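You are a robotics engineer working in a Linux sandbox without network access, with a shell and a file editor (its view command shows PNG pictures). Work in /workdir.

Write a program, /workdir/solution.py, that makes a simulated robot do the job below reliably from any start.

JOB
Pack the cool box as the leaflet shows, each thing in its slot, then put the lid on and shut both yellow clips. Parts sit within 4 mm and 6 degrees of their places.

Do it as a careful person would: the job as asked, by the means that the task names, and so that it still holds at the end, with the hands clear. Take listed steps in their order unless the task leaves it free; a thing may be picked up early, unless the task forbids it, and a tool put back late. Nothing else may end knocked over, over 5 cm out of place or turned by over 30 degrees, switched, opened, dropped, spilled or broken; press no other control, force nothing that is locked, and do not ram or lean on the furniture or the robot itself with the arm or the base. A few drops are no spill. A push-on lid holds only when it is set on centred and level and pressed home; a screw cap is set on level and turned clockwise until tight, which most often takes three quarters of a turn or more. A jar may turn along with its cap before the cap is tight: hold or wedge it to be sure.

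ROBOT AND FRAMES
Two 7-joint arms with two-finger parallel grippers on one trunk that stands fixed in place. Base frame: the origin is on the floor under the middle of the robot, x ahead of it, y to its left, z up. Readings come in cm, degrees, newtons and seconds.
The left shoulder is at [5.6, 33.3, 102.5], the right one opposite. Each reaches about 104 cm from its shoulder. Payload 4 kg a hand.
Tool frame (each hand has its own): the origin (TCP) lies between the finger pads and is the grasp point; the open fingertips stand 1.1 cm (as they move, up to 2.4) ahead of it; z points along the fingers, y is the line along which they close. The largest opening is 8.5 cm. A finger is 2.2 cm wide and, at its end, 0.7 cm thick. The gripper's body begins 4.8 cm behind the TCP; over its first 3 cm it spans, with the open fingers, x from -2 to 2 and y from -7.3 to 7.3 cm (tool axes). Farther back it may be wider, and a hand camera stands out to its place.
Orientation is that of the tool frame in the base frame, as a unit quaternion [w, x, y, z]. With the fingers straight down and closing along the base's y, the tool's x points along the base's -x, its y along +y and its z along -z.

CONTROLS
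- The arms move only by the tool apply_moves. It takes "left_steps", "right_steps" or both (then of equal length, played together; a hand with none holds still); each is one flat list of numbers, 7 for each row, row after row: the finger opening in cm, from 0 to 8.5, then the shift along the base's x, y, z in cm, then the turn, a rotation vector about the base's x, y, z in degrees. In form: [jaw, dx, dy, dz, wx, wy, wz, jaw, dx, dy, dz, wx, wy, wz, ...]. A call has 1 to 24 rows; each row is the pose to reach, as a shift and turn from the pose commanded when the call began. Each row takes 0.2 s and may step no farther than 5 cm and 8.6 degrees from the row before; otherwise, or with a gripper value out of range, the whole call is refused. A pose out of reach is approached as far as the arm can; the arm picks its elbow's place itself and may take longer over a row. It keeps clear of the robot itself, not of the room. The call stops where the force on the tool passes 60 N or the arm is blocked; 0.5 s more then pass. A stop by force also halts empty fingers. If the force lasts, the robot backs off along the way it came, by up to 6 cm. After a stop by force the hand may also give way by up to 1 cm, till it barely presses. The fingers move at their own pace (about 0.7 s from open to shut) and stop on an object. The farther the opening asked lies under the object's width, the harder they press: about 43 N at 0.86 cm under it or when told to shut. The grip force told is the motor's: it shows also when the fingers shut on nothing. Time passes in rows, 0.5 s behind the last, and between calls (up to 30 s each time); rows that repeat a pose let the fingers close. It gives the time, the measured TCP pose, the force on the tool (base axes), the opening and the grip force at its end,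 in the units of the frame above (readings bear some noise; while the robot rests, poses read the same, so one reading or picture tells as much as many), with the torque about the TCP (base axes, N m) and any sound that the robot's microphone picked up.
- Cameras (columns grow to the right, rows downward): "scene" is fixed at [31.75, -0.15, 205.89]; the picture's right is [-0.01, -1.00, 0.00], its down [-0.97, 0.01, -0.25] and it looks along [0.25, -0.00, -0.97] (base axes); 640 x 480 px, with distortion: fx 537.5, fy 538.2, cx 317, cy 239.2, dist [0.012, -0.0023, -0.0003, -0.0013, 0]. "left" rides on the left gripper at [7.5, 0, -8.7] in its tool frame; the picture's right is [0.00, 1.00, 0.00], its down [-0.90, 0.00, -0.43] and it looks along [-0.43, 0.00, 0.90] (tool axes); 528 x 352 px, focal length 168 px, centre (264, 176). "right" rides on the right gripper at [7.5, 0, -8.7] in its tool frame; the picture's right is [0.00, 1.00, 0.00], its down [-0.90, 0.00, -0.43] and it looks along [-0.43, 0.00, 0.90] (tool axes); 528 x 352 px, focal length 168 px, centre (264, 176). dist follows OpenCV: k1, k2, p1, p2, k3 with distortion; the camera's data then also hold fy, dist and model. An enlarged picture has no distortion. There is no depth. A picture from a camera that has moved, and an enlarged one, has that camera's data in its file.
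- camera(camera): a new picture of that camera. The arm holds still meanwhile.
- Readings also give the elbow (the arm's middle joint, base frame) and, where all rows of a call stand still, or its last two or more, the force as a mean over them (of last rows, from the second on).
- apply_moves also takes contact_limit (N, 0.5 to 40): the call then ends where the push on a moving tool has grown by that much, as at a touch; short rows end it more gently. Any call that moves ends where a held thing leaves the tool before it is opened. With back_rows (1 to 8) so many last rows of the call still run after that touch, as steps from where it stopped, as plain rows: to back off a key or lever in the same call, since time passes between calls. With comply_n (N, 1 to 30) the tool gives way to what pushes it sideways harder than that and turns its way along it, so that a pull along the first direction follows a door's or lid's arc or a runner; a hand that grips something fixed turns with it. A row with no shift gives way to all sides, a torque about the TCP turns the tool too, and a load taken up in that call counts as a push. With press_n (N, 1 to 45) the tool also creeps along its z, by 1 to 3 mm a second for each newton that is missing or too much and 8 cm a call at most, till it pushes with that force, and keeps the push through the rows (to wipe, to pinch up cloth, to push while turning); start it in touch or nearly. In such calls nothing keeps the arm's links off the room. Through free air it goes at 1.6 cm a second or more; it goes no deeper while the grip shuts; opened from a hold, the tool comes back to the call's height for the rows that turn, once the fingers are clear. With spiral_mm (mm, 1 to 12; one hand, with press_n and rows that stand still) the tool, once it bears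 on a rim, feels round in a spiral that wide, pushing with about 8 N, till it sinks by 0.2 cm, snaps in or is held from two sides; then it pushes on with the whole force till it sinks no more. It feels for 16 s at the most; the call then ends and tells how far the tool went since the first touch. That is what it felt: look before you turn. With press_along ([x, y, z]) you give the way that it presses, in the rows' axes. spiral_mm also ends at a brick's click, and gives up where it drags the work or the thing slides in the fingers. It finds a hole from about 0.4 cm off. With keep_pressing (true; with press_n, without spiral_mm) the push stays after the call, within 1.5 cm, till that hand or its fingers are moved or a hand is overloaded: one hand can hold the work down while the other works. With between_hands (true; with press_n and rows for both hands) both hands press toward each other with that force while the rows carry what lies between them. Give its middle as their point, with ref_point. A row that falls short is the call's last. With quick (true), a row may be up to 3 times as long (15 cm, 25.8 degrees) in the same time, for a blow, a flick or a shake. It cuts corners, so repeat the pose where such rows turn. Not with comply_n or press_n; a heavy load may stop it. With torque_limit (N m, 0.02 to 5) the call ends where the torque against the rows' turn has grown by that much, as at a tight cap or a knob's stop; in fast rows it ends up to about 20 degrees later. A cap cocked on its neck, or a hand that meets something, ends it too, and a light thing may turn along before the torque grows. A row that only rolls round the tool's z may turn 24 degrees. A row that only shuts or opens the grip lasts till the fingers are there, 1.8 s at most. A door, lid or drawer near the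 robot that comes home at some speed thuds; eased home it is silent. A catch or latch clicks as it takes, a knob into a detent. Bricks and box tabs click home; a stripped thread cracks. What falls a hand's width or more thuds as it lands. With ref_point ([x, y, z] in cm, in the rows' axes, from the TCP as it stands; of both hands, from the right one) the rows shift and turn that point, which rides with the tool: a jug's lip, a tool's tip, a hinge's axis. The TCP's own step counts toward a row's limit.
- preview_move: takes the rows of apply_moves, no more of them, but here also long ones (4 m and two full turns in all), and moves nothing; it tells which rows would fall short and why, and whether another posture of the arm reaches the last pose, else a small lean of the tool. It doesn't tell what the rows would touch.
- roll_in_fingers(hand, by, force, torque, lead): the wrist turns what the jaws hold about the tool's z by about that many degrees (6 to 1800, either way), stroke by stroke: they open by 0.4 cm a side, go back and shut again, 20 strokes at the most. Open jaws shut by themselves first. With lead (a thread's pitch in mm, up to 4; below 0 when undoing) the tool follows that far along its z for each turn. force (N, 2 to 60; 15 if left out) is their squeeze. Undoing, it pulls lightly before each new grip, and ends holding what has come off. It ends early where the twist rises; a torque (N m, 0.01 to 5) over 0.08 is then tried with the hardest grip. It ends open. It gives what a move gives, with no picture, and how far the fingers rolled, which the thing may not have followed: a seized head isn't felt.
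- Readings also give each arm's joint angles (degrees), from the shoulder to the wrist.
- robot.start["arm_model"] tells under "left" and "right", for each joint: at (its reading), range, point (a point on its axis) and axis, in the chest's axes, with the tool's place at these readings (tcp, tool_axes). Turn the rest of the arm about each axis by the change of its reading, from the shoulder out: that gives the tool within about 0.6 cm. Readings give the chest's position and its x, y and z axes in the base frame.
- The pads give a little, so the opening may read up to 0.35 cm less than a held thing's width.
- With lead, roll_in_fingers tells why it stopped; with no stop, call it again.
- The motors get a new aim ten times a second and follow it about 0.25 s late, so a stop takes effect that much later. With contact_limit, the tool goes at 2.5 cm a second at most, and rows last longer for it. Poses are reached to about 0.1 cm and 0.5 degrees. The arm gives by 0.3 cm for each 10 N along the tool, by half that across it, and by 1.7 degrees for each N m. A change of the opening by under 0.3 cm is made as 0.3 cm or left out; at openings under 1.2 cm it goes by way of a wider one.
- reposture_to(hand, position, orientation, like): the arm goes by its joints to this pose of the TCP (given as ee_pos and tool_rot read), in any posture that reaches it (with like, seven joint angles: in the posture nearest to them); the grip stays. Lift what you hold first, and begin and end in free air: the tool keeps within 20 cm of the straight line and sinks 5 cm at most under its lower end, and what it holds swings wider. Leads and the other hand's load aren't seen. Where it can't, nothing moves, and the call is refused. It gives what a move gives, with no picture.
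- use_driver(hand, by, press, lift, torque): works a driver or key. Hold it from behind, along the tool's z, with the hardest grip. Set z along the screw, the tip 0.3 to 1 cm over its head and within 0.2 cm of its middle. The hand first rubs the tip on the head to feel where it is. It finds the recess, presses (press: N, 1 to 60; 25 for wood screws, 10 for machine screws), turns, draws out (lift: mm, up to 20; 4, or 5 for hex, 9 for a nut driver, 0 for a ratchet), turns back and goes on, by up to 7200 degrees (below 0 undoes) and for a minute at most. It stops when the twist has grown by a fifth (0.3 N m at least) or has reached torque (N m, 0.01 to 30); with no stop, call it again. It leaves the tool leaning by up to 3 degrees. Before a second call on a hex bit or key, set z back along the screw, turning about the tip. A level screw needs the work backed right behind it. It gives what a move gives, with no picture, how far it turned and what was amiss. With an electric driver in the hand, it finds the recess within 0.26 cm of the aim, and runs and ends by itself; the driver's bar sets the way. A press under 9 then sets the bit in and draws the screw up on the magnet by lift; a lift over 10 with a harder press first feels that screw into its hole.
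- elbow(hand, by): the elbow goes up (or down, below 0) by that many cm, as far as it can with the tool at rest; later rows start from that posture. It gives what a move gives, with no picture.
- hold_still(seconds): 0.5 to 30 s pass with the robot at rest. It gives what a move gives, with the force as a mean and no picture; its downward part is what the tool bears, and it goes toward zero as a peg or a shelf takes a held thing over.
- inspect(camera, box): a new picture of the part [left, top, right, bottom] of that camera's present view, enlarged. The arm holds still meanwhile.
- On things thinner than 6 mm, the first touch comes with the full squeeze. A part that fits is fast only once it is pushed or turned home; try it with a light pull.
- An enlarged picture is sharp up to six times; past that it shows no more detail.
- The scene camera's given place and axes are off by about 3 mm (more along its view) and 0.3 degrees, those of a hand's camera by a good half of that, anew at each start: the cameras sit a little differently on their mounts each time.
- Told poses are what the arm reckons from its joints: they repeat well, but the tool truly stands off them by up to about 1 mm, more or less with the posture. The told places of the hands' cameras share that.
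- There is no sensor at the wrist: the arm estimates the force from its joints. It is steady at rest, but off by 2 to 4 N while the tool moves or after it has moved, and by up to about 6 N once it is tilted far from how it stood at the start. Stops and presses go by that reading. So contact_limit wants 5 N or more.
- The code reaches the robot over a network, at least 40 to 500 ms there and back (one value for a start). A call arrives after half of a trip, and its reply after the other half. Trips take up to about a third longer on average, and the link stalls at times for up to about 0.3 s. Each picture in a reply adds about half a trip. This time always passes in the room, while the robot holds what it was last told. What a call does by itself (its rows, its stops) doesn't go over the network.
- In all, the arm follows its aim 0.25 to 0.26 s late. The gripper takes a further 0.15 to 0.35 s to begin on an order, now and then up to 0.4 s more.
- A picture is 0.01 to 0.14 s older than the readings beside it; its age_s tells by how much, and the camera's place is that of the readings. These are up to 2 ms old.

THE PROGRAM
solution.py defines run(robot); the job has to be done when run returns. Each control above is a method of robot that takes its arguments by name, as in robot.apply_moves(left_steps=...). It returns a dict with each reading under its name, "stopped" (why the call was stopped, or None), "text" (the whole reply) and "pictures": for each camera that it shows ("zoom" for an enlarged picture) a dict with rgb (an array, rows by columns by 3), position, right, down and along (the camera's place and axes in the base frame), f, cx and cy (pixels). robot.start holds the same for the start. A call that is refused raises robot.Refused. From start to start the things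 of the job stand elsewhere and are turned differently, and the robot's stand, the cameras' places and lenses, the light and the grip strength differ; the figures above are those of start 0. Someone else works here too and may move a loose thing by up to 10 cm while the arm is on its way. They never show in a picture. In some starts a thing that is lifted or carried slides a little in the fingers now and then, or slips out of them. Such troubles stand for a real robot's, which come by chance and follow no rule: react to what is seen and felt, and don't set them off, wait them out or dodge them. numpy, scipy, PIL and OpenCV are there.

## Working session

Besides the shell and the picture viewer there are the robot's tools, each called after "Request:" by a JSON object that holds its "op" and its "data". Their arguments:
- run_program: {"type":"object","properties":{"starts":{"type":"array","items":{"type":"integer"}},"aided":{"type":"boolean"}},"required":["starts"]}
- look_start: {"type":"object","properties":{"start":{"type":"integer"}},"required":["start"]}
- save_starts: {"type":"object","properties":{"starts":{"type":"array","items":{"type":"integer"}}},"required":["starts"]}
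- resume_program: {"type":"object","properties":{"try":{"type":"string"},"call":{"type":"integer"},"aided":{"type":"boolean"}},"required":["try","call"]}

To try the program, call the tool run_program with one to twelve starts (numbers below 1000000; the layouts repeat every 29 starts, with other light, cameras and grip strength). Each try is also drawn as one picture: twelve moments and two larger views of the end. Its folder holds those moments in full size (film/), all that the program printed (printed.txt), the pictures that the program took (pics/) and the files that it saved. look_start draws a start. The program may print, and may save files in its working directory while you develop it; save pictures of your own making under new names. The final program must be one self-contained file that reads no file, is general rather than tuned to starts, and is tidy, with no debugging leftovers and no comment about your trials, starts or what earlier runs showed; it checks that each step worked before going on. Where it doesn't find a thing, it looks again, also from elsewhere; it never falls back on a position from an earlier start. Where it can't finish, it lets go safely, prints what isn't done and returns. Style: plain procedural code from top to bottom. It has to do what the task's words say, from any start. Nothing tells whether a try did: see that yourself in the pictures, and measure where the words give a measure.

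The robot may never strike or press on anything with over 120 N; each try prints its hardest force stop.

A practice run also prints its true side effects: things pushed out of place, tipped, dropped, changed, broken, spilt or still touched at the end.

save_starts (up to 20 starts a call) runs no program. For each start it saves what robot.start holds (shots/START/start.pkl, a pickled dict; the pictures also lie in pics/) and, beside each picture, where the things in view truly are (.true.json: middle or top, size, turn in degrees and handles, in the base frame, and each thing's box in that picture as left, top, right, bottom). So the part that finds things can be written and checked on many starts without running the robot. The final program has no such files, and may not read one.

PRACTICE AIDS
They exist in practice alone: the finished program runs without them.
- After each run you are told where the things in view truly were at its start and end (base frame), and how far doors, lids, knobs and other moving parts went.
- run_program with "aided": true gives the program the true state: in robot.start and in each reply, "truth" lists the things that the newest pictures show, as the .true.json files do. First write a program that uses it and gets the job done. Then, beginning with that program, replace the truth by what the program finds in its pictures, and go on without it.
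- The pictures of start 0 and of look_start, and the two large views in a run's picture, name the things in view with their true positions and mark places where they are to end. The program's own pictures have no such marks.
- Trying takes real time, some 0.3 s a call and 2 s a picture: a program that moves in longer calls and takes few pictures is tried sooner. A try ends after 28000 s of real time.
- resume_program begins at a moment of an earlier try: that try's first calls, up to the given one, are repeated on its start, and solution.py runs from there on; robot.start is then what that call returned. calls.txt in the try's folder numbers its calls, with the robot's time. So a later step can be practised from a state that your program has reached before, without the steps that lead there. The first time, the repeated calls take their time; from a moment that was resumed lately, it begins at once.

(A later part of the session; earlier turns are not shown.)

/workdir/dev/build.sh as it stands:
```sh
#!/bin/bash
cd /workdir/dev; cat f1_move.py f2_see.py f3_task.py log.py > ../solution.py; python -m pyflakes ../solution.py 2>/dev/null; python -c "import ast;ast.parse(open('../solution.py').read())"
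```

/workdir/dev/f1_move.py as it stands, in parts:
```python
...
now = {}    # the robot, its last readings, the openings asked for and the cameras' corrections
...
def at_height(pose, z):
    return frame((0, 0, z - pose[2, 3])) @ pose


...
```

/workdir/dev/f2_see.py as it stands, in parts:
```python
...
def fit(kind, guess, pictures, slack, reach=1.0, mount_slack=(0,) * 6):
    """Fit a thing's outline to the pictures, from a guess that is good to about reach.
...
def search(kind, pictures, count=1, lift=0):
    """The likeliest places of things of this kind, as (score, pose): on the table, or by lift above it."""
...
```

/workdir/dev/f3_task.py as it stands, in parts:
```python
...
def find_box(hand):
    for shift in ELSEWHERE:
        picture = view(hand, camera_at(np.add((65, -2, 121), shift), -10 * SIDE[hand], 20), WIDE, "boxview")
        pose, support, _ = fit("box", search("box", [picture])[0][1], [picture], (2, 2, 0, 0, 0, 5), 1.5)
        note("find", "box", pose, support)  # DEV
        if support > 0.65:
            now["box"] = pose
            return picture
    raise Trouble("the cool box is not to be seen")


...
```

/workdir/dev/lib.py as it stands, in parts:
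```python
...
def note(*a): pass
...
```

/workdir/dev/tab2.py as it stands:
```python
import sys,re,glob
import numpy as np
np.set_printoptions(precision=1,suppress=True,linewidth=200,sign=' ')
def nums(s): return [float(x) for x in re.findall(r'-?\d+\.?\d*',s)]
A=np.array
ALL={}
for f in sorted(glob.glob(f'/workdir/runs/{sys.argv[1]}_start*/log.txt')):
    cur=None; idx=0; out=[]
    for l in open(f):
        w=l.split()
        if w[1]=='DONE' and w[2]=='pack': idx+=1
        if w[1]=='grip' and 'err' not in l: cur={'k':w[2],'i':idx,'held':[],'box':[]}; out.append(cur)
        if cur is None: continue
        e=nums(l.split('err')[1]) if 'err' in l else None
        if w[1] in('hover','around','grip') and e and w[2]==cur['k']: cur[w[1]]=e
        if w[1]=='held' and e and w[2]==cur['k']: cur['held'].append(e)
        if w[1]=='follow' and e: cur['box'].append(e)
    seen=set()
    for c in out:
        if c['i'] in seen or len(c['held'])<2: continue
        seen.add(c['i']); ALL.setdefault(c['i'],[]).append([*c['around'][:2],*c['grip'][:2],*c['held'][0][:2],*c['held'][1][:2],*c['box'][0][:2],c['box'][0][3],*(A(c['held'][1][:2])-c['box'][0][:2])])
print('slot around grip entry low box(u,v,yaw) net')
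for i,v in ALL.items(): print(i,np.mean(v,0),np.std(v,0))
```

```bash
cd /workdir/dev; python - <<'E'
s=open('f3_task.py').read()
a='''        pose, support, _ = fit("box", search("box", [picture])[0][1], [picture], (2, 2, 0, 0, 0, 5), 1.5)
        note("find", "box", pose, support)  # DEV
        if support > 0.65:
            now["box"] = pose
'''
b='''        pose, support, _ = fit("box", search("box", [picture])[0][1], [picture], (2, 2, 0.5, 0, 0, 5), 1.5)
        note("find", "box", pose, support)  # DEV
        if support > 0.65:
            now["box"] = at_height(pose, 0)
'''
assert a in s
open('f3_task.py','w').write(s.replace(a,b))
E
grep -B8 -A14 TROUBLE ../runs/021_start67/log.txt | grep -v "survey \(ice\|pasta\|logger\|tomato\)" | head -22 | cut -c1-200; echo; grep -B75 -m1 TROUBLE ../runs/021_start70/log.txt | grep -v "survey\|  move" | cut -c1-200; python tab2.py 021
```

```text
[191/23] grip basil -1.0 0.0 [57.5 20.3 78. ] -25 45
[202/24]   hover basil 0.93 err [-2.1  1.9  0. ] yaw -37.0 tilt 0.0/0
[210/25]   around basil 0.00 err [ 64.5 -67.5   0. ] yaw -32.0 tilt 0.0/0
[210/25] TROUBLE the basil pesto jar is not where it was seen
[221/27]   follow box 1.00 err [-1.7  2.1  0. ] yaw 0.1 tilt 0.0/0
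[221/27]   seated basil 0.04 err [-40.2 137.9  -0.2] yaw 9.1 tilt 0.0/0 [-1.9  0.  -0.2]
[223/28]   follow box 0.99 err [-1.4  2.   0. ] yaw 0.1 tilt 0.0/0
[223/28]   seated basil 0.00 err [-38.1 137.9  -0. ] yaw 9.1 tilt 0.0/0 [0. 0. 0.]
[232/31]   survey basil 0.51 err [-0.2 -1.4  0. ] yaw -7.0 tilt 0.0/0 0.9
[232/31] grip basil -1.0 0.0 [54.5 29.2 78. ] -25 45
[243/32]   hover basil 0.94 err [-1.9  1.3  0. ] yaw -32.0 tilt 0.0/0
[252/33]   around basil 0.80 err [-1.5  0.9  0. ] yaw -32.0 tilt 0.0/0
--
[722/91]   held pasta 0.76 err [-2.3  1.   0.1] yaw -32.7 tilt 0.2/90 [ 1.6 -0.  -2.   0.  -1.1  0. ] 5.21
[730/91] down [0 0] [ 0.14 -0.01  0.03] [1.9, -0.2, 7.3] [-0.13, -0.64, 0.16]
[740/92]   follow box 0.99 err [-1.3  1.7  0. ] yaw 0.1 tilt 0.0/0
[740/92]   seated pasta 0.84 err [-2.2  1.6  2.7] yaw -8.9 tilt 0.0/90 [ 0.6 -0.3  2.7]
[740/92] DONE pack slot 9 (tortelloni pack)
[750/93]   find box 0.52 err [0.1 2.9 0. ] yaw -0.0 tilt 0.0/0
[752/94]   find box 0.64 err [0.1 3.3 0. ] yaw -0.1 tilt 0.0/0
[755/95]   find box 0.56 err [0.3 5.  0. ] yaw 0.0 tilt 0.0/0
[755/95] TROUBLE the cool box is not to be seen

[365/42] grip ice -0.89 0.05 [75.8 45.3 79.5] 4 35
[374/43]   hover ice 1.00 err [-0.9  1.3  0. ] yaw -0.1 tilt 0.0/0
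[383/44]   around ice 0.99 err [-1.2  1.5  0. ] yaw -0.0 tilt 0.0/0
[386/45]   grip ice 0.88 err [-1.2  1.1  0.6] yaw 0.2 tilt 0.1/0 2.2 32.7 [ 1.2  0.  -2.2  0.  -0.  -0.1] [-1.4  1.3  1.3  0.  -0.1  0. ]
[398/46]   held ice 0.91 err [-1.   0.8 -0.1] yaw -0.1 tilt 0.2/1 [ 0.5  0.  -0.4  0.  -1.  -0. ] 2.2
[398/46]   follow box 1.00 err [0.4 1.  0. ] yaw 0.1 tilt 0.0/0
[410/47]   held ice 0.88 err [-1.   1.  -0.2] yaw -0.1 tilt 0.1/0 [-0.3 -0.   1.1  0.  -0.3  0. ] 2.2
[419/47] down [0 0] [-0.03  0.01  0.67] [0.4, 2.6, -5.5] [-0.46, -0.02, -0.25]
[429/48]   follow box 0.99 err [0.7 0.8 0. ] yaw 0.1 tilt 0.0/0
[429/48]   seated ice 0.92 err [ 1.1  1.1 -2.2] yaw 0.1 tilt 0.0/0 [ 0.9  0.1 -2.2]
[429/48] DONE pack slot 5 (ice pack)
[438/51] grip ice -0.87 0.0 [62.2 29.3 79.5] -90 35
[450/52]   hover ice 1.00 err [-1.4  1.7  0. ] yaw 0.3 tilt 0.0/0
[457/53]   around ice 0.99 err [-1.6  1.7  0. ] yaw 0.3 tilt 0.0/0
[460/54]   grip ice 0.87 err [-1.6  2.7  0.1] yaw -0.2 tilt 0.2/0 2.2 32.8 [ 0.5  0.  -0.9 -0.   0.1 -0.2] [-1.5  2.   0.3  0.   0.5  0. ]
[471/55]   held ice 0.88 err [-1.3  2.2 -0.8] yaw 0.0 tilt 0.4/1 [ 1.7 -0.  -1.1  0.  -0.3 -0. ] 2.2
[471/55]   follow box 1.00 err [0.2 1.  0. ] yaw -0.0 tilt 0.0/0
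[484/56]   held ice 0.87 err [-1.3  2.   0.3] yaw 0.1 tilt 0.1/0 [ 0.9 -0.  -0.8  0.  -0.4  0. ] 2.2
[494/56] down [0 0] [0.05 0.03 0.01] [0.0, 2.1, 4.9] [0.09, -0.15, -0.06]
[504/57]   follow box 0.99 err [0.6 0.7 0. ] yaw 0.1 tilt 0.0/0
[504/57]   seated ice 0.90 err [-0.4  2.   0.2] yaw 0.1 tilt 0.0/0 [0.8 0.1 0.2]
[504/57] DONE pack slot 6 (ice pack)
[513/60] grip ice -0.14 0.47 [75.6 20.9 79.5] -1 25
[522/61]   hover ice 0.94 err [-0.5  1.3  0. ] yaw -0.2 tilt 0.0/0
[526/62]   around ice 1.00 err [-0.9  1.1  0. ] yaw -0.1 tilt 0.0/0
[529/63]   grip ice 0.89 err [-0.9  1.5  0.3] yaw -0.3 tilt 0.2/1 2.2 33.2 [ 0.5  0.  -1.5 -0.  -0.4  0. ] [-0.1  1.4  0.3  0.  -0.   0. ]
[538/64]   held ice 0.86 err [-2.7  1.6  3.2] yaw 0.1 tilt 0.1/2 [ 0.3  0.  -2.2  0.  -0.6  0. ] 2.2
[538/64]   follow box 1.00 err [0.2 1.2 0. ] yaw 0.1 tilt 0.0/0
[551/65]   held ice 0.89 err [-1.9  0.8  3.8] yaw 0.1 tilt 0.1/3 [ 0.5  0.  -1.8  0.  -1.4 -0. ] 2.2
[557/65] down [0 0] [-0.05  0.02  3.94] [-0.2, 3.2, -5.4] [-0.45, -0.22, -0.14]
[566/65] down [-0.2  0. ] [-0.06  0.04  3.95] [1.6, 0.7, -5.2] [-0.23, -0.61, -0.04]
[566/66]   jam ice 0.00 err [-2.5  1.6  3.5] yaw 0.0 tilt 0.1/3
[575/66] down [-0.15  0.16] [-0.06  0.11  3.95] [5.6, 1.8, -4.4] [-0.27, -0.13, -0.08]
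[575/67]   jam ice 0.00 err [-1.4  1.4  3.5] yaw 0.1 tilt 0.1/3
[583/67] down [-0.15 -0.16] [-0.07 -0.09  3.92] [1.0, 2.1, -3.0] [-0.02, -0.63, -0.14]
[583/68]   jam ice 0.00 err [-1.6  1.3  3.2] yaw 0.0 tilt 0.1/3
[596/69]   held ice 0.87 err [-2.   1.   2.8] yaw -0.0 tilt 0.2/3 [ 0.5 -0.  -3.  -0.  -1.   0. ] 2.2
[596/69]   follow box 1.00 err [-0.3  0.9  0. ] yaw 0.1 tilt 0.0/0
[609/70]   held ice 0.85 err [-1.7  1.2  3.1] yaw 0.5 tilt 0.4/2 [ 0.3 -0.  -2.1  0.  -1.3 -0. ] 2.2
[615/70] down [0 0] [-0.02 -0.02  3.93] [0.6, 2.8, -0.7] [-0.34, 0.3, 0.0]
[624/70] down [-0.2  0. ] [ 0.01 -0.04  3.93] [0.5, 4.0, -3.0] [-0.47, -0.12, -0.18]
[624/71]   jam ice 0.00 err [-2.3  1.6  3.3] yaw 0.1 tilt 0.5/3
[633/71] down [-0.15  0.16] [-0.    0.06  3.96] [0.7, 2.5, -1.8] [-0.27, 0.24, -0.1]
[633/72]   jam ice 0.00 err [-2.4  1.5  3.6] yaw 0.1 tilt 0.4/3
[642/72] down [-0.15 -0.16] [-0.02 -0.07  3.94] [2.7, 0.6, -3.7] [0.01, -0.18, 0.13]
[642/73]   jam ice 0.00 err [-1.6  1.3  3.4] yaw 0.0 tilt 0.2/3
[651/73] down [-0.4  0. ] [-0.08  0.11  3.97] [1.3, 1.2, -3.5] [-0.15, -0.05, 0.03]
[651/74]   jam ice 0.00 err [-2.2  1.1  3.7] yaw 0.1 tilt 0.2/3
[660/74] down [-0.25  0.3 ] [-0.05  0.17  3.99] [-2.0, 1.0, -3.4] [-0.13, -0.36, 0.03]
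[660/75]   jam ice 0.00 err [-2.8  1.7  3.9] yaw 0.2 tilt 0.4/4
[667/75] down [-0.25 -0.3 ] [-0.1  -0.11  4.61] [0.6, 1.9, -7.4] [-0.34, -0.28, -0.33]
[667/76]   jam ice 0.00 err [-2.4  0.9  3.1] yaw 0.2 tilt 0.4/3
[670/76] TROUBLE the ice pack does not go into its slot
slot around grip entry low box(u,v,yaw) net
0 [-0.2 -0.4 -0.4 -0.2 -0.8 -0.3 -0.6 -0.3 -0.3 -0.4  0.1 -0.3  0.1] [ 1.7  1.5  1.4  1.4  1.7  1.8  1.5  1.5  2.   1.9  0.3  1.4  0.9]
1 [ 0.2 -0.6  0.1 -0.5  0.1 -0.5 -0.1 -0.5 -0.3 -0.7  0.   0.2  0.1] [ 1.7  1.9  1.7  1.4  1.8  1.5  1.7  1.5  2.1  1.8  0.3  1.3  0.8]
2 [-0.4 -0.4 -0.3 -0.4 -0.2 -0.7 -0.4 -0.6 -0.4 -0.5  0.   0.  -0.1] [ 1.6  1.5  1.5  1.4  1.8  1.3  1.6  1.5  2.   1.7  0.3  0.9  0.7]
3 [ 0.6  0.2  0.4  0.3 -0.3 -0.1 -0.4 -0.1 -0.5 -0.7 -0.   0.1  0.6] [ 1.6  1.3  1.4  1.6  1.8  1.7  2.3  1.9  1.5  1.4  0.2  1.2  0.7]
4 [-1.4 -0.4 -1.2 -0.6 -1.2 -0.6 -1.6 -0.6 -0.5 -0.6 -0.  -1.2 -0. ] [ 2.1  1.4  2.1  1.7  1.7  1.8  1.7  1.7  1.9  1.4  0.2  0.6  0.7]
5 [-0.8 -0.6 -0.8 -0.4 -1.  -0.5 -0.8 -0.6 -0.7 -0.7 -0.  -0.1  0.1] [ 1.4  1.5  1.7  2.   1.5  1.6  1.6  1.8  1.6  1.4  0.2  1.3  0.6]
6 [-1.   0.  -1.3  0.1 -1.4  0.2 -1.3 -0.2 -0.5 -0.7  0.  -0.8  0.5] [ 1.6  1.3  1.7  1.7  1.5  2.   1.8  1.9  1.8  1.5  0.2  1.   1.1]
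7 [-1.2 -0.3 -1.7 -0.4 -2.2 -0.5 -1.4 -0.7 -0.7 -0.6 -0.  -0.7 -0.1] [ 1.6  1.5  2.   1.4  1.6  1.6  1.9  1.4  1.7  1.4  0.2  0.9  0.8]
8 [-1.3 -0.5 -1.6 -0.4 -2.2 -0.6 -1.9 -0.4 -0.6 -0.7 -0.  -1.3  0.3] [ 1.7  1.5  1.8  1.4  1.6  1.5  1.5  1.5  1.8  1.4  0.2  0.5  0.8]
```

```bash
cd /workdir/dev; for s in 58 64 65 69 70; do grep -h "lid\|clip\|hook\|right camera" ../runs/021_start$s/log.txt | grep -v "  move\|survey\|hover\|DONE\|lidon" | cut -c1-170; grep -h "lidon" ../runs/021_start$s/log.txt | cut -c1-120 | sed -n '1p;$p'; echo; done; grep DONE ../runs/021_start58/log.txt | cut -d' ' -f1 | tr '\n' ' '
```

```text
[805/92]   around lid 1.00 err [-1.9  2.3  0. ] yaw -0.3 tilt 0.0/0
[808/93]   grip lid 1.00 err [-2.   1.4  0.3] yaw 0.0 tilt 0.4/0 1.8 23.1 [ 0.5  0.  -0.6  0.   0.   0. ] [-1.1  0.7  0.9  0.   0.1  0. ]
[828/94]   held lid 0.95 err [-1.3  1.5  0.2] yaw 0.4 tilt 0.0/0 [ 1.3 -0.  -0.4  0.  -0.1 -0. ] 1.8
[836/94] lid down 90.70826474959432 [-0.1, 0.1, -4.7] [-0.22, -0.03, -0.28] 63.709350135425204
[892/96] clip right True [  0.04 -16.15  89.59] [-1.1, -1.5, -2.2]
[905/97] hook [1. 1. 1.]
[946/98] clip left True [ 0.01 16.07 89.63] [-1.6, 5.3, -3.4]
[959/99] hook [1. 1. 1.]
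[855/95]   lidon lid 0.99 err [1.4 2.9 0.3] yaw 0.4 tilt 0.1/0 [ 2.   1.1  0.3  0.1 -0.   0.1]
[959/99]   lidon lid 0.87 err [2.9 0.4 0.8] yaw 0.0 tilt 0.0/0 [-0.   0.1  0.8  0.  -0.  -0. ]

[670/91]   around lid 1.00 err [2.  0.6 0. ] yaw 0.2 tilt 0.0/0
[673/92]   grip lid 1.00 err [ 2.1  0.3 -0.8] yaw -0.6 tilt 0.2/0 1.81 44.7 [-0.6  0.   0.8  0.  -0.2 -0. ] [-0.5  0.5 -0.5  0.   0.   0. ]
[691/93]   held lid 0.99 err [ 2.4  1.  -0.7] yaw 0.1 tilt 0.1/0 [-0.  -0.  -0.2  0.   0.   0. ] 1.81
[698/93] lid down 90.31349863572831 [-3.9, -3.0, -1.7] [0.29, -0.58, -0.24] 72.6245392544909
[744/95] clip right True [ -0.   -16.04  89.62] [-1.0, -7.4, 0.6]
[755/96] hook [1. 1. 1.]
[795/97] clip left True [ 0.03 16.06 89.63] [0.1, 2.5, -1.9]
[807/98] hook [1. 1. 1.]
[712/94]   lidon lid 0.93 err [ 1.3 -1.6  0.7] yaw -0.1 tilt 0.2/0 [-2.4 -1.4  0.7 -0.2 -0.1 -0. ]
[807/98]   lidon lid 0.84 err [-0.5  0.3  0.1] yaw 0.1 tilt 0.1/0 [-0.3 -0.2  0.1  0.1 -0.1  0. ]

[783/97]   around lid 1.00 err [ 3.8 -0.1  0. ] yaw 0.5 tilt 0.0/0
[785/98]   grip lid 1.00 err [ 3.9  0.4 -0.5] yaw 0.4 tilt 0.2/0 1.79 29.3 [-0.5  0.   0.6 -0.  -0.3  0.1] [ 0.3  0.8  0.   0.  -0.2  0. ]
[803/99]   held lid 1.00 err [ 4.5  1.6 -0.3] yaw 0.1 tilt 0.2/0 [ 0.  -0.  -0.2  0.  -0.1  0. ] 1.79
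[809/99] lid down 90.64217358621427 [0.1, -0.2, -3.5] [0.11, 0.13, 0.2] 60.55680983794473
[862/101] clip right True [  0.04 -16.12  89.61] [1.2, -2.3, 0.5]
[875/102] hook [1. 1. 1.]
[914/103] clip left True [ 0.09 15.98 89.66] [-1.1, 5.3, 0.2]
[926/104] hook [1. 1. 1.]
[826/100]   lidon lid 1.00 err [ 1.5 -2.8  0.4] yaw 0.5 tilt 0.2/0 [-2.9 -2.2  0.4 -0.2 -0.  -0.3]
[926/104]   lidon lid 0.89 err [ 1.1 -1.9 -0.1] yaw -0.5 tilt 0.2/0 [-0.1  0.1 -0.1 -0.1 -0.2 -0. ]

[739/92]   around lid 1.00 err [1.9 0.  0. ] yaw -0.4 tilt 0.0/0
[742/93]   grip lid 1.00 err [ 1.4 -0.1  0.1] yaw -0.2 tilt 0.1/0 1.8 40.8 [ 0.1 -0.   0.  -0.  -0.1 -0.2] [-0.2  0.5 -0.6  0.   0.2  0. ]
[760/94]   held lid 0.97 err [ 1.3  0.8 -0.5] yaw -0.2 tilt 0.2/0 [ 1.3  0.   0.3 -0.   0.1 -0. ] 1.8
[767/94] lid down 90.36560865460464 [0.1, -0.8, -3.1] [0.34, -0.18, 0.26] 60.67826213994332
[819/96] clip right True [  0.06 -16.1   89.65] [-0.5, -2.1, -1.8]
[832/97] hook [1. 1. 1.]
[873/98] clip left True [ 0.05 15.89 89.64] [0.5, 3.9, 2.8]
[885/99] hook [1. 1. 1.]
[783/95]   lidon lid 1.00 err [ 0.3 -1.8  0.3] yaw 0.0 tilt 0.1/0 [-1.5 -1.5  0.3 -0.   0.  -0.1]
[885/99]   lidon lid 0.87 err [ 1.2 -0.3 -0. ] yaw 0.1 tilt 0.1/0 [-0.1  0.1 -0.  -0.1 -0.1 -0. ]

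[1034/118]   around lid 1.00 err [-1.9  1.2  0. ] yaw -0.1 tilt 0.0/0
[1036/119]   grip lid 1.00 err [-2.1  1.4 -0. ] yaw -0.4 tilt 0.1/0 1.8 32.5 [ 1.1  0.  -0.2  0.   0.1  0.1] [-0.1  1.7 -0.2  0.  -0.   0. ]
[1057/120]   held lid 0.97 err [-2.5  1.5  0.2] yaw -0.2 tilt 0.1/0 [1.6 0.  0.1 0.  0.1 0. ] 1.8
[1063/120] lid down 90.40884686633096 [1.5, -1.0, -1.7] [0.16, 0.03, 0.34] 67.7711333022167
[1117/122] clip right True [  0.03 -16.14  89.63] [3.1, -2.7, 1.0]
[1131/123] hook [1. 1. 1.]
[1172/124] clip left True [-0.03 15.72 89.65] [-3.9, 7.2, -1.7]
[1185/125] hook [1. 1. 1.]
[1082/121]   lidon lid 0.95 err [0.9 2.3 0.2] yaw 0.1 tilt 0.2/0 [ 2.2 -0.3  0.2  0.1  0.1 -0. ]
[1185/125]   lidon lid 0.82 err [-1.2  0.3  0.1] yaw 0.1 tilt 0.1/0 [ 0.1  0.2  0.1  0.1 -0.1  0. ]

[23/2] [114/11] [199/20] [279/29] [359/38] [442/47] [516/56] [596/65] [673/75] [752/85] [766/87] [855/95] [905/97] [959/99] 
```

```bash
cd /workdir/dev; ./build.sh; rm -rf ../runs/0{03,04,05,06,07,08}_start*/pics; df -h /workdir | tail -1
```

```text
/dev/vda        252G  4.9G   77G   6% /
```

Request:
{"op": "run_program", "data": {"starts": [61,62,71,72,88,89,92,95,96,97,100,101], "aided": true}}

```text
start 61: the program ran to its end; ended at 811 s after 492 calls; force stops 0; side effects: none; picture: runs/022_start61/film.png
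truly, at the start (base frame, cm): cool box middle [68.3, -3.2, 81.0], turned -75.0 degrees; ice pack middle [75.4, 21.0, 79.5], turned -90.0 degrees; ice pack middle [76.6, 48.1, 79.5], turned -124.0 degrees; ice pack middle [62.3, 29.4, 79.5], turned 7.0 degrees; tortelloni pack middle [81.8, 27.1, 79.5], turned -89.0 degrees; tortelloni pack middle [75.2, 36.1, 79.5], turned -81.0 degrees; basil pesto jar middle [53.1, 21.2, 78.0], turned -85.0 degrees; tomato pesto jar middle [54.0, 29.6, 78.0], turned -83.0 degrees; basil pesto jar middle [57.2, 42.2, 78.0], turned -94.0 degrees; temperature logger middle [63.4, 41.7, 78.4], turned 177.0 degrees; cool box lid middle [68.4, -41.4, 77.2], turned 13.0 degrees; cool box right clip middle [73.1, -20.7, 84.6], turned to 115.0 degrees (shut 0.0, open 115.0); cool box left clip middle [63.4, 14.2, 84.6], turned to 115.0 degrees (shut 0.0, open 115.0)
truly, at the end (base frame, cm): cool box middle [68.3, -3.2, 81.0], turned -75.0 degrees; ice pack middle [62.1, 6.4, 81.3], turned -75.0 degrees; ice pack middle [67.8, -14.7, 81.3], turned -75.0 degrees; ice pack middle [65.1, -4.1, 81.3], turned 105.0 degrees; tortelloni pack middle [66.4, -9.3, 81.3], turned 126.0 degrees; tortelloni pack middle [63.5, 1.1, 81.3], turned 126.0 degrees; basil pesto jar middle [75.4, 3.8, 79.8], turned -43.0 degrees; tomato pesto jar middle [77.1, -3.0, 79.8], turned -34.0 degrees; basil pesto jar middle [79.2, -9.8, 79.8], turned -85.0 degrees; temperature logger middle [73.9, 9.3, 80.2], turned -75.0 degrees; cool box lid middle [68.3, -3.1, 90.4], turned 106.0 degrees
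truly, parts that move: cool box right clip turns from 0 (shut) to 115 (open) degrees: 115 at the start, -0 to 115 on the way, -0 at the end; cool box left clip turns from 0 (shut) to 115 (open) degrees: 115 at the start, -0 to 115 on the way, -0 at the end
nudges logger 7 1
nudges ice 4 1
The cool box is packed and shut.

start 62: the program ran to its end; ended at 822 s after 493 calls; force stops 0; side effects: none; picture: runs/022_start62/film.png
truly, at the start (base frame, cm): cool box middle [67.7, -4.8, 81.0], turned -90.0 degrees; ice pack middle [78.7, 20.1, 79.5], turned -85.0 degrees; ice pack middle [77.3, 46.9, 79.5], turned -106.0 degrees; ice pack middle [63.2, 26.4, 79.5], turned 7.0 degrees; tortelloni pack middle [76.9, 29.6, 79.5], turned -92.0 degrees; tortelloni pack middle [76.1, 38.2, 79.5], turned -87.0 degrees; basil pesto jar middle [56.3, 16.4, 78.0], turned -101.0 degrees; tomato pesto jar middle [53.0, 25.1, 78.0], turned -85.0 degrees; basil pesto jar middle [55.1, 39.8, 78.0], turned -90.0 degrees; temperature logger middle [60.4, 41.7, 78.4], turned 173.0 degrees; cool box lid middle [68.1, -38.4, 77.2], turned 9.0 degrees; cool box left clip middle [67.9, 13.4, 84.6], turned to 115.0 degrees (shut 0.0, open 115.0); cool box right clip middle [67.6, -22.9, 84.6], turned to 115.0 degrees (shut 0.0, open 115.0)
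truly, at the end (base frame, cm): cool box middle [67.7, -4.8, 81.0], turned -90.0 degrees; ice pack middle [64.1, -4.8, 81.3], turned -90.0 degrees; ice pack middle [64.1, -15.7, 81.3], turned -91.0 degrees; ice pack middle [64.2, 6.1, 81.3], turned 90.0 degrees; tortelloni pack middle [64.1, -10.2, 81.3], turned 91.0 degrees; tortelloni pack middle [64.4, 0.7, 81.3], turned 91.0 degrees; basil pesto jar middle [76.4, -0.1, 79.8], turned -90.0 degrees; tomato pesto jar middle [76.3, -6.9, 79.8], turned -61.0 degrees; basil pesto jar middle [76.4, -14.1, 79.8], turned -95.0 degrees; temperature logger middle [76.4, 5.7, 80.2], turned -90.0 degrees; cool box lid middle [67.8, -4.9, 90.4], turned 90.0 degrees; cool box right clip middle [67.6, -20.2, 88.3], turned to -0.0 degrees (shut 0.0, open 115.0)
truly, parts that move: cool box left clip turns from 0 (shut) to 115 (open) degrees: 115 at the start, -0 to 115 on the way, -0 at the end; cool box right clip turns from 0 (shut) to 115 (open) degrees: 115 at the start, -0 to 115 on the way, -0 at the end
Trouble: the fingers were stopped on their way to the basil pesto jar
The cool box is packed and shut.

start 71: the program ran to its end; ended at 795 s after 483 calls; force stops 0; side effects: none; picture: runs/022_start71/film.png
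truly, at the start (base frame, cm): cool box middle [66.3, -2.6, 81.0], turned -96.0 degrees; ice pack middle [78.6, 22.3, 79.5], turned -91.0 degrees; ice pack middle [66.4, 48.4, 79.5], turned -87.0 degrees; ice pack middle [62.7, 28.7, 79.5], turned 4.0 degrees; tortelloni pack middle [77.8, 29.6, 79.5], turned -89.0 degrees; tortelloni pack middle [74.2, 38.1, 79.5], turned -94.0 degrees; basil pesto jar middle [56.6, 19.3, 78.0], turned -88.0 degrees; tomato pesto jar middle [54.4, 28.9, 78.0], turned -93.0 degrees; basil pesto jar middle [57.9, 42.5, 78.0], turned -87.0 degrees; temperature logger middle [57.3, 35.5, 78.4], turned -161.0 degrees; cool box lid middle [71.6, -39.7, 77.2], turned -2.0 degrees; cool box right clip middle [64.4, -20.6, 84.6], turned to 115.0 degrees (shut 0.0, open 115.0); cool box left clip middle [68.2, 15.4, 84.6], turned to 115.0 degrees (shut 0.0, open 115.0)
truly, at the end (base frame, cm): cool box middle [66.3, -2.6, 81.0], turned -96.0 degrees; ice pack middle [62.8, -2.3, 81.3], turned -96.0 degrees; ice pack middle [61.6, -13.0, 81.3], turned -96.0 degrees; tortelloni pack middle [63.4, 3.2, 81.3], turned 95.0 degrees; tortelloni pack middle [62.1, -7.7, 81.3], turned 95.0 degrees; basil pesto jar middle [74.0, -12.7, 79.8], turned -113.0 degrees; tomato pesto jar middle [74.6, -5.6, 79.8], turned -135.0 degrees; basil pesto jar middle [75.5, 1.3, 79.8], turned -113.0 degrees; temperature logger middle [76.0, 6.9, 80.2], turned -96.0 degrees; cool box lid middle [66.4, -2.5, 90.4], turned 84.0 degrees; cool box right clip middle [64.6, -18.0, 88.3], turned to -0.0 degrees (shut 0.0, open 115.0)
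truly, parts that move: cool box right clip turns from 0 (shut) to 115 (open) degrees: 115 at the start, -0 to 115 on the way, -0 at the end; cool box left clip turns from 0 (shut) to 115 (open) degrees: 115 at the start, -0 to 115 on the way, -0 at the end
nudges tomato 7 1
The cool box is packed and shut.

start 72: the program ran to its end; ended at 857 s after 488 calls; force stops 0; side effects: none; picture: runs/022_start72/film.png
truly, at the start (base frame, cm): cool box middle [67.1, -2.7, 81.0], turned -79.0 degrees; ice pack middle [78.8, 22.3, 79.5], turned -91.0 degrees; ice pack middle [78.7, 46.5, 79.5], turned -111.0 degrees; ice pack middle [63.3, 29.2, 79.5], turned 1.0 degrees; tortelloni pack middle [78.6, 28.9, 79.5], turned -82.0 degrees; tortelloni pack middle [75.5, 37.0, 79.5], turned -90.0 degrees; basil pesto jar middle [53.9, 21.1, 78.0], turned -81.0 degrees; tomato pesto jar middle [56.5, 28.9, 78.0], turned -85.0 degrees; basil pesto jar middle [53.1, 39.1, 78.0], turned -84.0 degrees; temperature logger middle [64.0, 46.3, 78.4], turned -176.0 degrees; cool box lid middle [67.5, -40.4, 77.2], turned -9.0 degrees; cool box left clip middle [63.5, 15.1, 84.6], turned to 115.0 degrees (shut 0.0, open 115.0); cool box right clip middle [70.7, -20.5, 84.6], turned to 115.0 degrees (shut 0.0, open 115.0)
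truly, at the end (base frame, cm): cool box middle [67.1, -2.7, 81.0], turned -79.0 degrees; ice pack middle [61.6, 7.2, 81.3], turned -79.0 degrees; ice pack middle [65.8, -14.2, 81.3], turned -79.0 degrees; ice pack middle [63.9, -3.5, 81.3], turned 101.0 degrees; tortelloni pack middle [62.6, 1.9, 81.3], turned 114.0 degrees; tortelloni pack middle [64.8, -8.7, 81.3], turned 114.0 degrees; basil pesto jar middle [74.7, 3.7, 79.8], turned -44.0 degrees; tomato pesto jar middle [76.0, -3.1, 79.8], turned -49.0 degrees; basil pesto jar middle [77.4, -10.1, 79.8], turned -78.0 degrees; temperature logger middle [73.5, 9.4, 80.2], turned -79.0 degrees; cool box lid middle [67.1, -2.7, 90.4], turned 101.0 degrees
truly, parts that move: cool box left clip turns from 0 (shut) to 115 (open) degrees: 115 at the start, -0 to 115 on the way, -0 at the end; cool box right clip turns from 0 (shut) to 115 (open) degrees: 115 at the start, -0 to 115 on the way, -0 at the end
nudges ice 4 2
The cool box is packed and shut.

start 88: the program ran to its end; ended at 937 s after 522 calls; force stops 0; side effects: none; picture: runs/022_start88/film.png
truly, at the start (base frame, cm): cool box middle [66.6, -3.9, 81.0], turned -99.0 degrees; ice pack middle [74.5, 20.1, 79.5], turned -98.0 degrees; ice pack middle [77.7, 48.3, 79.5], turned -77.0 degrees; ice pack middle [63.2, 24.9, 79.5], turned -3.0 degrees; tortelloni pack middle [78.1, 28.2, 79.5], turned -84.0 degrees; tortelloni pack middle [75.4, 38.5, 79.5], turned -89.0 degrees; basil pesto jar middle [54.9, 19.3, 78.0], turned -105.0 degrees; tomato pesto jar middle [53.2, 30.3, 78.0], turned -98.0 degrees; basil pesto jar middle [55.2, 40.5, 78.0], turned -100.0 degrees; temperature logger middle [62.4, 45.8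, 78.4], turned -179.0 degrees; cool box lid middle [67.5, -40.0, 77.2], turned -5.0 degrees; cool box left clip middle [69.4, 14.0, 84.6], turned to 115.0 degrees (shut 0.0, open 115.0); cool box right clip middle [63.8, -21.8, 84.6], turned to 115.0 degrees (shut 0.0, open 115.0)
truly, at the end (base frame, cm): cool box middle [66.6, -3.9, 81.0], turned -99.0 degrees; ice pack middle [63.1, -3.4, 81.3], turned -99.0 degrees; ice pack middle [61.5, -14.1, 81.3], turned -98.0 degrees; tortelloni pack middle [64.1, 2.0, 81.3], turned 97.0 degrees; tortelloni pack middle [62.4, -8.7, 81.3], turned 97.0 degrees; basil pesto jar middle [75.8, -0.5, 79.8], turned -103.0 degrees; tomato pesto jar middle [74.7, -7.3, 79.8], turned -82.0 degrees; basil pesto jar middle [73.7, -14.4, 79.8], turned -115.0 degrees; temperature logger middle [76.8, 5.2, 80.2], turned -98.0 degrees; cool box lid middle [66.5, -3.8, 90.4], turned 81.0 degrees; cool box right clip middle [64.2, -19.1, 88.3], turned to -0.0 degrees (shut 0.0, open 115.0)
truly, parts that move: cool box left clip turns from 0 (shut) to 115 (open) degrees: 115 at the start, -0 to 115 on the way, -0 at the end; cool box right clip turns from 0 (shut) to 115 (open) degrees: 115 at the start, -0 to 115 on the way, -0 at the end
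Trouble: the basil pesto jar is not where it was seen
nudges ice 4 3
The cool box is packed and shut.

start 89: the program ran to its end; ended at 1052 s after 497 calls; force stops 0; side effects: none; picture: runs/022_start89/film.png
truly, at the start (base frame, cm): cool box middle [65.0, -1.2, 81.0], turned -86.0 degrees; ice pack middle [80.0, 22.9, 79.5], turned -93.0 degrees; ice pack middle [72.1, 47.7, 79.5], turned -92.0 degrees; ice pack middle [61.9, 29.8, 79.5], turned 0.0 degrees; tortelloni pack middle [81.5, 29.3, 79.5], turned -87.0 degrees; tortelloni pack middle [75.4, 38.0, 79.5], turned -85.0 degrees; basil pesto jar middle [52.8, 21.8, 78.0], turned -92.0 degrees; tomato pesto jar middle [54.4, 29.0, 78.0], turned -82.0 degrees; basil pesto jar middle [54.6, 37.7, 78.0], turned -96.0 degrees; temperature logger middle [60.5, 43.1, 78.4], turned 166.0 degrees; cool box lid middle [67.4, -34.2, 77.2], turned -4.0 degrees; cool box right clip middle [66.2, -19.3, 84.6], turned to 115.0 degrees (shut 0.0, open 115.0); cool box left clip middle [63.9, 16.9, 84.6], turned to 115.0 degrees (shut 0.0, open 115.0)
truly, at the end (base frame, cm): cool box middle [65.0, -1.2, 81.0], turned -86.0 degrees; ice pack middle [62.2, -12.4, 81.3], turned -87.0 degrees; ice pack middle [61.4, -1.5, 81.3], turned 94.0 degrees; tortelloni pack middle [61.9, -6.9, 81.3], turned 88.0 degrees; tortelloni pack middle [61.1, 3.9, 81.3], turned 88.0 degrees; basil pesto jar middle [73.3, 4.1, 79.8], turned -64.0 degrees; tomato pesto jar middle [73.7, -2.8, 79.8], turned -43.0 degrees; basil pesto jar middle [74.2, -9.9, 79.8], turned -97.0 degrees; temperature logger middle [72.9, 9.9, 80.2], turned 94.0 degrees; cool box lid middle [64.9, -1.3, 90.4], turned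 94.0 degrees
truly, parts that move: cool box right clip turns from 0 (shut) to 115 (open) degrees: 115 at the start, -0 to 115 on the way, -0 at the end; cool box left clip turns from 0 (shut) to 115 (open) degrees: 115 at the start, -0 to 115 on the way, -0 at the end
Trouble: the ice pack slipped out of the fingers
The cool box is packed and shut.

start 92: the program ran to its end; ended at 1006 s after 582 calls; force stops 0; side effects: none; picture: runs/022_start92/film.png
truly, at the start (base frame, cm): cool box middle [70.1, -3.5, 81.0], turned -93.0 degrees; ice pack middle [84.4, 22.8, 79.5], turned -94.0 degrees; ice pack middle [66.1, 48.1, 79.5], turned -89.0 degrees; ice pack middle [63.4, 29.4, 79.5], turned 1.0 degrees; tortelloni pack middle [75.2, 29.6, 79.5], turned -91.0 degrees; tortelloni pack middle [81.0, 37.4, 79.5], turned -90.0 degrees; basil pesto jar middle [53.4, 19.8, 78.0], turned -102.0 degrees; tomato pesto jar middle [55.3, 28.7, 78.0], turned -94.0 degrees; basil pesto jar middle [56.3, 36.4, 78.0], turned -94.0 degrees; temperature logger middle [69.3, 37.9, 78.4], turned 179.0 degrees; cool box lid middle [70.3, -41.3, 77.2], turned -9.0 degrees; cool box right clip middle [69.1, -21.6, 84.6], turned to 115.0 degrees (shut 0.0, open 115.0); cool box left clip middle [71.1, 14.6, 84.6], turned to 115.0 degrees (shut 0.0, open 115.0)
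truly, at the end (base frame, cm): cool box middle [70.1, -3.5, 81.0], turned -93.0 degrees; ice pack middle [66.7, -3.3, 81.3], turned -93.0 degrees; ice pack middle [66.2, -14.1, 81.3], turned -93.0 degrees; tortelloni pack middle [67.0, 2.1, 81.3], turned 105.0 degrees; tortelloni pack middle [66.3, -8.8, 81.3], turned 105.0 degrees; basil pesto jar middle [79.1, 0.9, 79.8], turned -78.0 degrees; tomato pesto jar middle [78.6, -6.1, 79.8], turned -86.0 degrees; basil pesto jar middle [78.3, -13.2, 79.8], turned -87.0 degrees; temperature logger middle [79.2, 6.5, 80.2], turned -93.0 degrees; cool box lid middle [70.1, -3.6, 90.4], turned 87.0 degrees
truly, parts that move: cool box right clip turns from 0 (shut) to 115 (open) degrees: 115 at the start, -0 to 115 on the way, -0 at the end; cool box left clip turns from 0 (shut) to 115 (open) degrees: 115 at the start, -0 to 115 on the way, -0 at the end
Trouble: the lid was stopped above the box
The cool box is packed and shut.

start 95: the program ran to its end; ended at 787 s after 474 calls; force stops 0; side effects: none; picture: runs/022_start95/film.png
truly, at the start (base frame, cm): cool box middle [67.0, -4.7, 81.0], turned -101.0 degrees; ice pack middle [75.2, 20.6, 79.5], turned -105.0 degrees; ice pack middle [77.1, 48.8, 79.5], turned -122.0 degrees; ice pack middle [63.1, 25.1, 79.5], turned -2.0 degrees; tortelloni pack middle [74.5, 28.6, 79.5], turned -92.0 degrees; tortelloni pack middle [86.7, 37.2, 79.5], turned -80.0 degrees; basil pesto jar middle [54.5, 21.3, 78.0], turned -92.0 degrees; tomato pesto jar middle [56.9, 29.5, 78.0], turned -106.0 degrees; basil pesto jar middle [57.4, 41.7, 78.0], turned -92.0 degrees; temperature logger middle [75.3, 38.3, 78.4], turned -158.0 degrees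; cool box lid middle [69.5, -39.3, 77.2], turned 3.0 degrees; cool box right clip middle [63.5, -22.5, 84.6], turned to 115.0 degrees (shut 0.0, open 115.0); cool box left clip middle [70.4, 13.1, 84.6], turned to 115.0 degrees (shut 0.0, open 115.0)
truly, at the end (base frame, cm): cool box middle [67.0, -4.7, 81.0], turned -101.0 degrees; ice pack middle [63.5, -4.1, 81.3], turned -101.0 degrees; ice pack middle [61.6, -14.7, 81.3], turned -101.0 degrees; ice pack middle [65.6, 6.7, 81.3], turned 79.0 degrees; tortelloni pack middle [62.5, -9.4, 81.3], turned 87.0 degrees; tortelloni pack middle [64.5, 1.3, 81.3], turned 87.0 degrees; basil pesto jar middle [76.4, -1.6, 79.8], turned -78.0 degrees; tomato pesto jar middle [75.0, -8.5, 79.8], turned -107.0 degrees; basil pesto jar middle [73.8, -15.4, 79.8], turned -109.0 degrees; temperature logger middle [77.4, 4.0, 80.2], turned -101.0 degrees; cool box lid middle [67.0, -4.8, 90.4], turned 79.0 degrees; cool box right clip middle [64.0, -19.8, 88.3], turned to -0.0 degrees (shut 0.0, open 115.0)
truly, parts that move: cool box right clip turns from 0 (shut) to 115 (open) degrees: 115 at the start, -0 to 115 on the way, -0 at the end; cool box left clip turns from 0 (shut) to 115 (open) degrees: 115 at the start, -0 to 115 on the way, -0 at the end
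The cool box is packed and shut.

start 96: the program ran to its end; ended at 809 s after 481 calls; force stops 0; side effects: none; picture: runs/022_start96/film.png
truly, at the start (base frame, cm): cool box middle [65.5, -4.1, 81.0], turned -85.0 degrees; ice pack middle [78.4, 21.0, 79.5], turned -98.0 degrees; ice pack middle [73.9, 45.8, 79.5], turned -101.0 degrees; ice pack middle [64.8, 26.5, 79.5], turned 8.0 degrees; tortelloni pack middle [76.6, 28.6, 79.5], turned -89.0 degrees; tortelloni pack middle [77.8, 37.7, 79.5], turned -89.0 degrees; basil pesto jar middle [57.7, 20.1, 78.0], turned -78.0 degrees; tomato pesto jar middle [52.9, 29.8, 78.0], turned -89.0 degrees; basil pesto jar middle [54.1, 41.4, 78.0], turned -113.0 degrees; temperature logger middle [60.2, 44.0, 78.4], turned -180.0 degrees; cool box lid middle [70.9, -42.4, 77.2], turned 16.0 degrees; cool box left clip middle [63.9, 13.9, 84.6], turned to 115.0 degrees (shut 0.0, open 115.0); cool box right clip middle [67.1, -22.2, 84.6], turned to 115.0 degrees (shut 0.0, open 115.0)
truly, at the end (base frame, cm): cool box middle [65.5, -4.1, 81.0], turned -85.0 degrees; ice pack middle [62.0, -4.5, 81.3], turned -85.0 degrees; ice pack middle [63.1, -15.3, 81.3], turned -85.0 degrees; ice pack middle [61.0, 6.4, 81.3], turned 95.0 degrees; tortelloni pack middle [61.5, 1.0, 81.3], turned 102.0 degrees; tortelloni pack middle [62.5, -9.8, 81.3], turned 102.0 degrees; basil pesto jar middle [73.7, 1.4, 79.8], turned -63.0 degrees; tomato pesto jar middle [74.3, -5.5, 79.8], turned -58.0 degrees; basil pesto jar middle [75.0, -12.5, 79.8], turned -113.0 degrees; temperature logger middle [73.1, 7.0, 80.2], turned -85.0 degrees; cool box lid middle [65.4, -4.2, 90.4], turned 95.0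 degrees; cool box right clip middle [66.9, -19.5, 88.3], turned to -0.0 degrees (shut 0.0, open 115.0)
truly, parts that move: cool box left clip turns from 0 (shut) to 115 (open) degrees: 115 at the start, -0 to 115 on the way, -0 at the end; cool box right clip turns from 0 (shut) to 115 (open) degrees: 115 at the start, -0 to 115 on the way, -0 at the end
The cool box is packed and shut.

start 97: the program ran to its end; ended at 816 s after 481 calls; force stops 0; side effects: none; picture: runs/022_start97/film.png
truly, at the start (base frame, cm): cool box middle [71.0, -4.1, 81.0], turned -102.0 degrees; ice pack middle [83.0, 19.5, 79.5], turned -97.0 degrees; ice pack middle [67.2, 48.7, 79.5], turned -92.0 degrees; ice pack middle [62.0, 27.6, 79.5], turned 1.0 degrees; tortelloni pack middle [74.3, 28.9, 79.5], turned -84.0 degrees; tortelloni pack middle [76.1, 37.3, 79.5], turned -87.0 degrees; basil pesto jar middle [55.2, 20.3, 78.0], turned -86.0 degrees; tomato pesto jar middle [55.7, 30.1, 78.0], turned -93.0 degrees; basil pesto jar middle [57.2, 41.6, 78.0], turned -99.0 degrees; temperature logger middle [63.7, 42.6, 78.4], turned -176.0 degrees; cool box lid middle [67.5, -43.3, 77.2], turned 3.0 degrees; cool box right clip middle [67.1, -21.8, 84.6], turned to 115.0 degrees (shut 0.0, open 115.0); cool box left clip middle [74.9, 13.6, 84.6], turned to 115.0 degrees (shut 0.0, open 115.0)
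truly, at the end (base frame, cm): cool box middle [71.0, -4.1, 81.0], turned -102.0 degrees; ice pack middle [65.1, -14.0, 81.3], turned -102.0 degrees; ice pack middle [67.5, -3.2, 81.3], turned -102.0 degrees; ice pack middle [61.8, 27.9, 79.5], turned 1.0 degrees; tortelloni pack middle [74.3, 28.9, 79.5], turned -84.0 degrees; tortelloni pack middle [76.1, 37.3, 79.5], turned -87.0 degrees; basil pesto jar middle [80.5, -1.2, 79.8], turned -88.0 degrees; tomato pesto jar middle [79.0, -8.0, 79.8], turned -96.0 degrees; basil pesto jar middle [77.6, -15.0, 79.8], turned -118.0 degrees; temperature logger middle [80.3, 4.7, 81.4], turned -102.0 degrees; cool box lid middle [67.5, -43.3, 77.2], turned 3.0 degrees
truly, parts that move: cool box right clip turns from 0 (shut) to 115 (open) degrees: 115 at the start, 115 to 115 on the way, 115 at the end; cool box left clip turns from 0 (shut) to 115 (open) degrees: 115 at the start, 115 to 115 on the way, 115 at the end
Trouble: the ice pack was stopped on its way into the box
Trouble: the ice pack was stopped on its way into the box
Trouble: the ice pack was stopped on its way into the box
Trouble: the ice pack was stopped on its way into the box
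Trouble: the ice pack was stopped on its way into the box
Not done: pack slot 7 (ice pack), pack slot 8 (tortelloni pack), pack slot 9 (tortelloni pack), measure the cool box with the right camera, put the lid on, shut the right clip, shut the left clip

start 100: the program ran to its end; ended at 847 s after 511 calls; force stops 0; side effects: none; picture: runs/022_start100/film.png
truly, at the start (base frame, cm): cool box middle [66.3, -2.6, 81.0], turned -96.0 degrees; ice pack middle [78.6, 22.3, 79.5], turned -91.0 degrees; ice pack middle [66.4, 48.4, 79.5], turned -87.0 degrees; ice pack middle [62.7, 28.7, 79.5], turned 4.0 degrees; tortelloni pack middle [77.8, 29.6, 79.5], turned -89.0 degrees; tortelloni pack middle [74.2, 38.1, 79.5], turned -94.0 degrees; basil pesto jar middle [56.6, 19.3, 78.0], turned -88.0 degrees; tomato pesto jar middle [54.4, 28.9, 78.0], turned -93.0 degrees; basil pesto jar middle [57.9, 42.5, 78.0], turned -87.0 degrees; temperature logger middle [57.3, 35.5, 78.4], turned -161.0 degrees; cool box lid middle [71.6, -39.7, 77.2], turned -2.0 degrees; cool box left clip middle [68.2, 15.4, 84.6], turned to 115.0 degrees (shut 0.0, open 115.0); cool box right clip middle [64.4, -20.6, 84.6], turned to 115.0 degrees (shut 0.0, open 115.0)
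truly, at the end (base frame, cm): cool box middle [66.3, -2.6, 81.0], turned -96.0 degrees; ice pack middle [62.8, -2.3, 81.3], turned -96.0 degrees; ice pack middle [61.7, -13.1, 81.3], turned -96.0 degrees; tortelloni pack middle [63.3, 3.3, 81.3], turned 91.0 degrees; tortelloni pack middle [62.1, -7.7, 81.3], turned 91.0 degrees; basil pesto jar middle [74.0, -12.6, 79.8], turned -51.0 degrees; tomato pesto jar middle [74.7, -5.7, 79.8], turned -105.0 degrees; basil pesto jar middle [75.5, 1.1, 79.8], turned -112.0 degrees; temperature logger middle [76.0, 7.0, 80.2], turned -96.0 degrees; cool box lid middle [66.3, -2.5, 90.4], turned 84.0 degrees; cool box right clip middle [64.6, -18.0, 88.3], turned to -0.0 degrees (shut 0.0, open 115.0)
truly, parts that move: cool box left clip turns from 0 (shut) to 115 (open) degrees: 115 at the start, -0 to 115 on the way, -0 at the end; cool box right clip turns from 0 (shut) to 115 (open) degrees: 115 at the start, -0 to 115 on the way, -0 at the end
Trouble: the basil pesto jar slipped out of the fingers
nudges ice 4 1
The cool box is packed and shut.

start 101: the program ran to its end; ended at 836 s after 483 calls; force stops 0; side effects: none; picture: runs/022_start101/film.png
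truly, at the start (base frame, cm): cool box middle [67.1, -2.7, 81.0], turned -79.0 degrees; ice pack middle [78.8, 22.3, 79.5], turned -91.0 degrees; ice pack middle [78.7, 46.5, 79.5], turned -111.0 degrees; ice pack middle [63.3, 29.2, 79.5], turned 1.0 degrees; tortelloni pack middle [78.6, 28.9, 79.5], turned -82.0 degrees; tortelloni pack middle [75.5, 37.0, 79.5], turned -90.0 degrees; basil pesto jar middle [53.9, 21.1, 78.0], turned -81.0 degrees; tomato pesto jar middle [56.5, 28.9, 78.0], turned -85.0 degrees; basil pesto jar middle [53.1, 39.1, 78.0], turned -84.0 degrees; temperature logger middle [64.0, 46.3, 78.4], turned -176.0 degrees; cool box lid middle [67.5, -40.4, 77.2], turned -9.0 degrees; cool box left clip middle [63.5, 15.1, 84.6], turned to 115.0 degrees (shut 0.0, open 115.0)
truly, at the end (base frame, cm): cool box middle [67.1, -2.7, 81.0], turned -79.0 degrees; ice pack middle [61.6, 7.3, 81.3], turned -78.0 degrees; ice pack middle [66.0, -14.1, 81.3], turned -78.0 degrees; ice pack middle [63.8, -3.4, 81.3], turned 102.0 degrees; tortelloni pack middle [62.7, 1.9, 81.3], turned 121.0 degrees; tortelloni pack middle [64.9, -8.8, 81.3], turned 121.0 degrees; basil pesto jar middle [74.7, 3.7, 79.8], turned -45.0 degrees; tomato pesto jar middle [76.1, -3.2, 79.8], turned -49.0 degrees; basil pesto jar middle [77.5, -10.1, 79.8], turned -77.0 degrees; temperature logger middle [73.5, 9.3, 80.2], turned -78.0 degrees; cool box lid middle [67.3, -2.8, 90.4], turned 101.0 degrees
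truly, parts that move: cool box left clip turns from 0 (shut) to 115 (open) degrees: 115 at the start, -0 to 115 on the way, -0 at the end; cool box right clip turns from 0 (shut) to 115 (open) degrees: 115 at the start, -0 to 115 on the way, -0 at the end
Trouble: the left hand did not get to [ 61.  -1. 110.]
nudges basil 7 1
The cool box is packed and shut.
```

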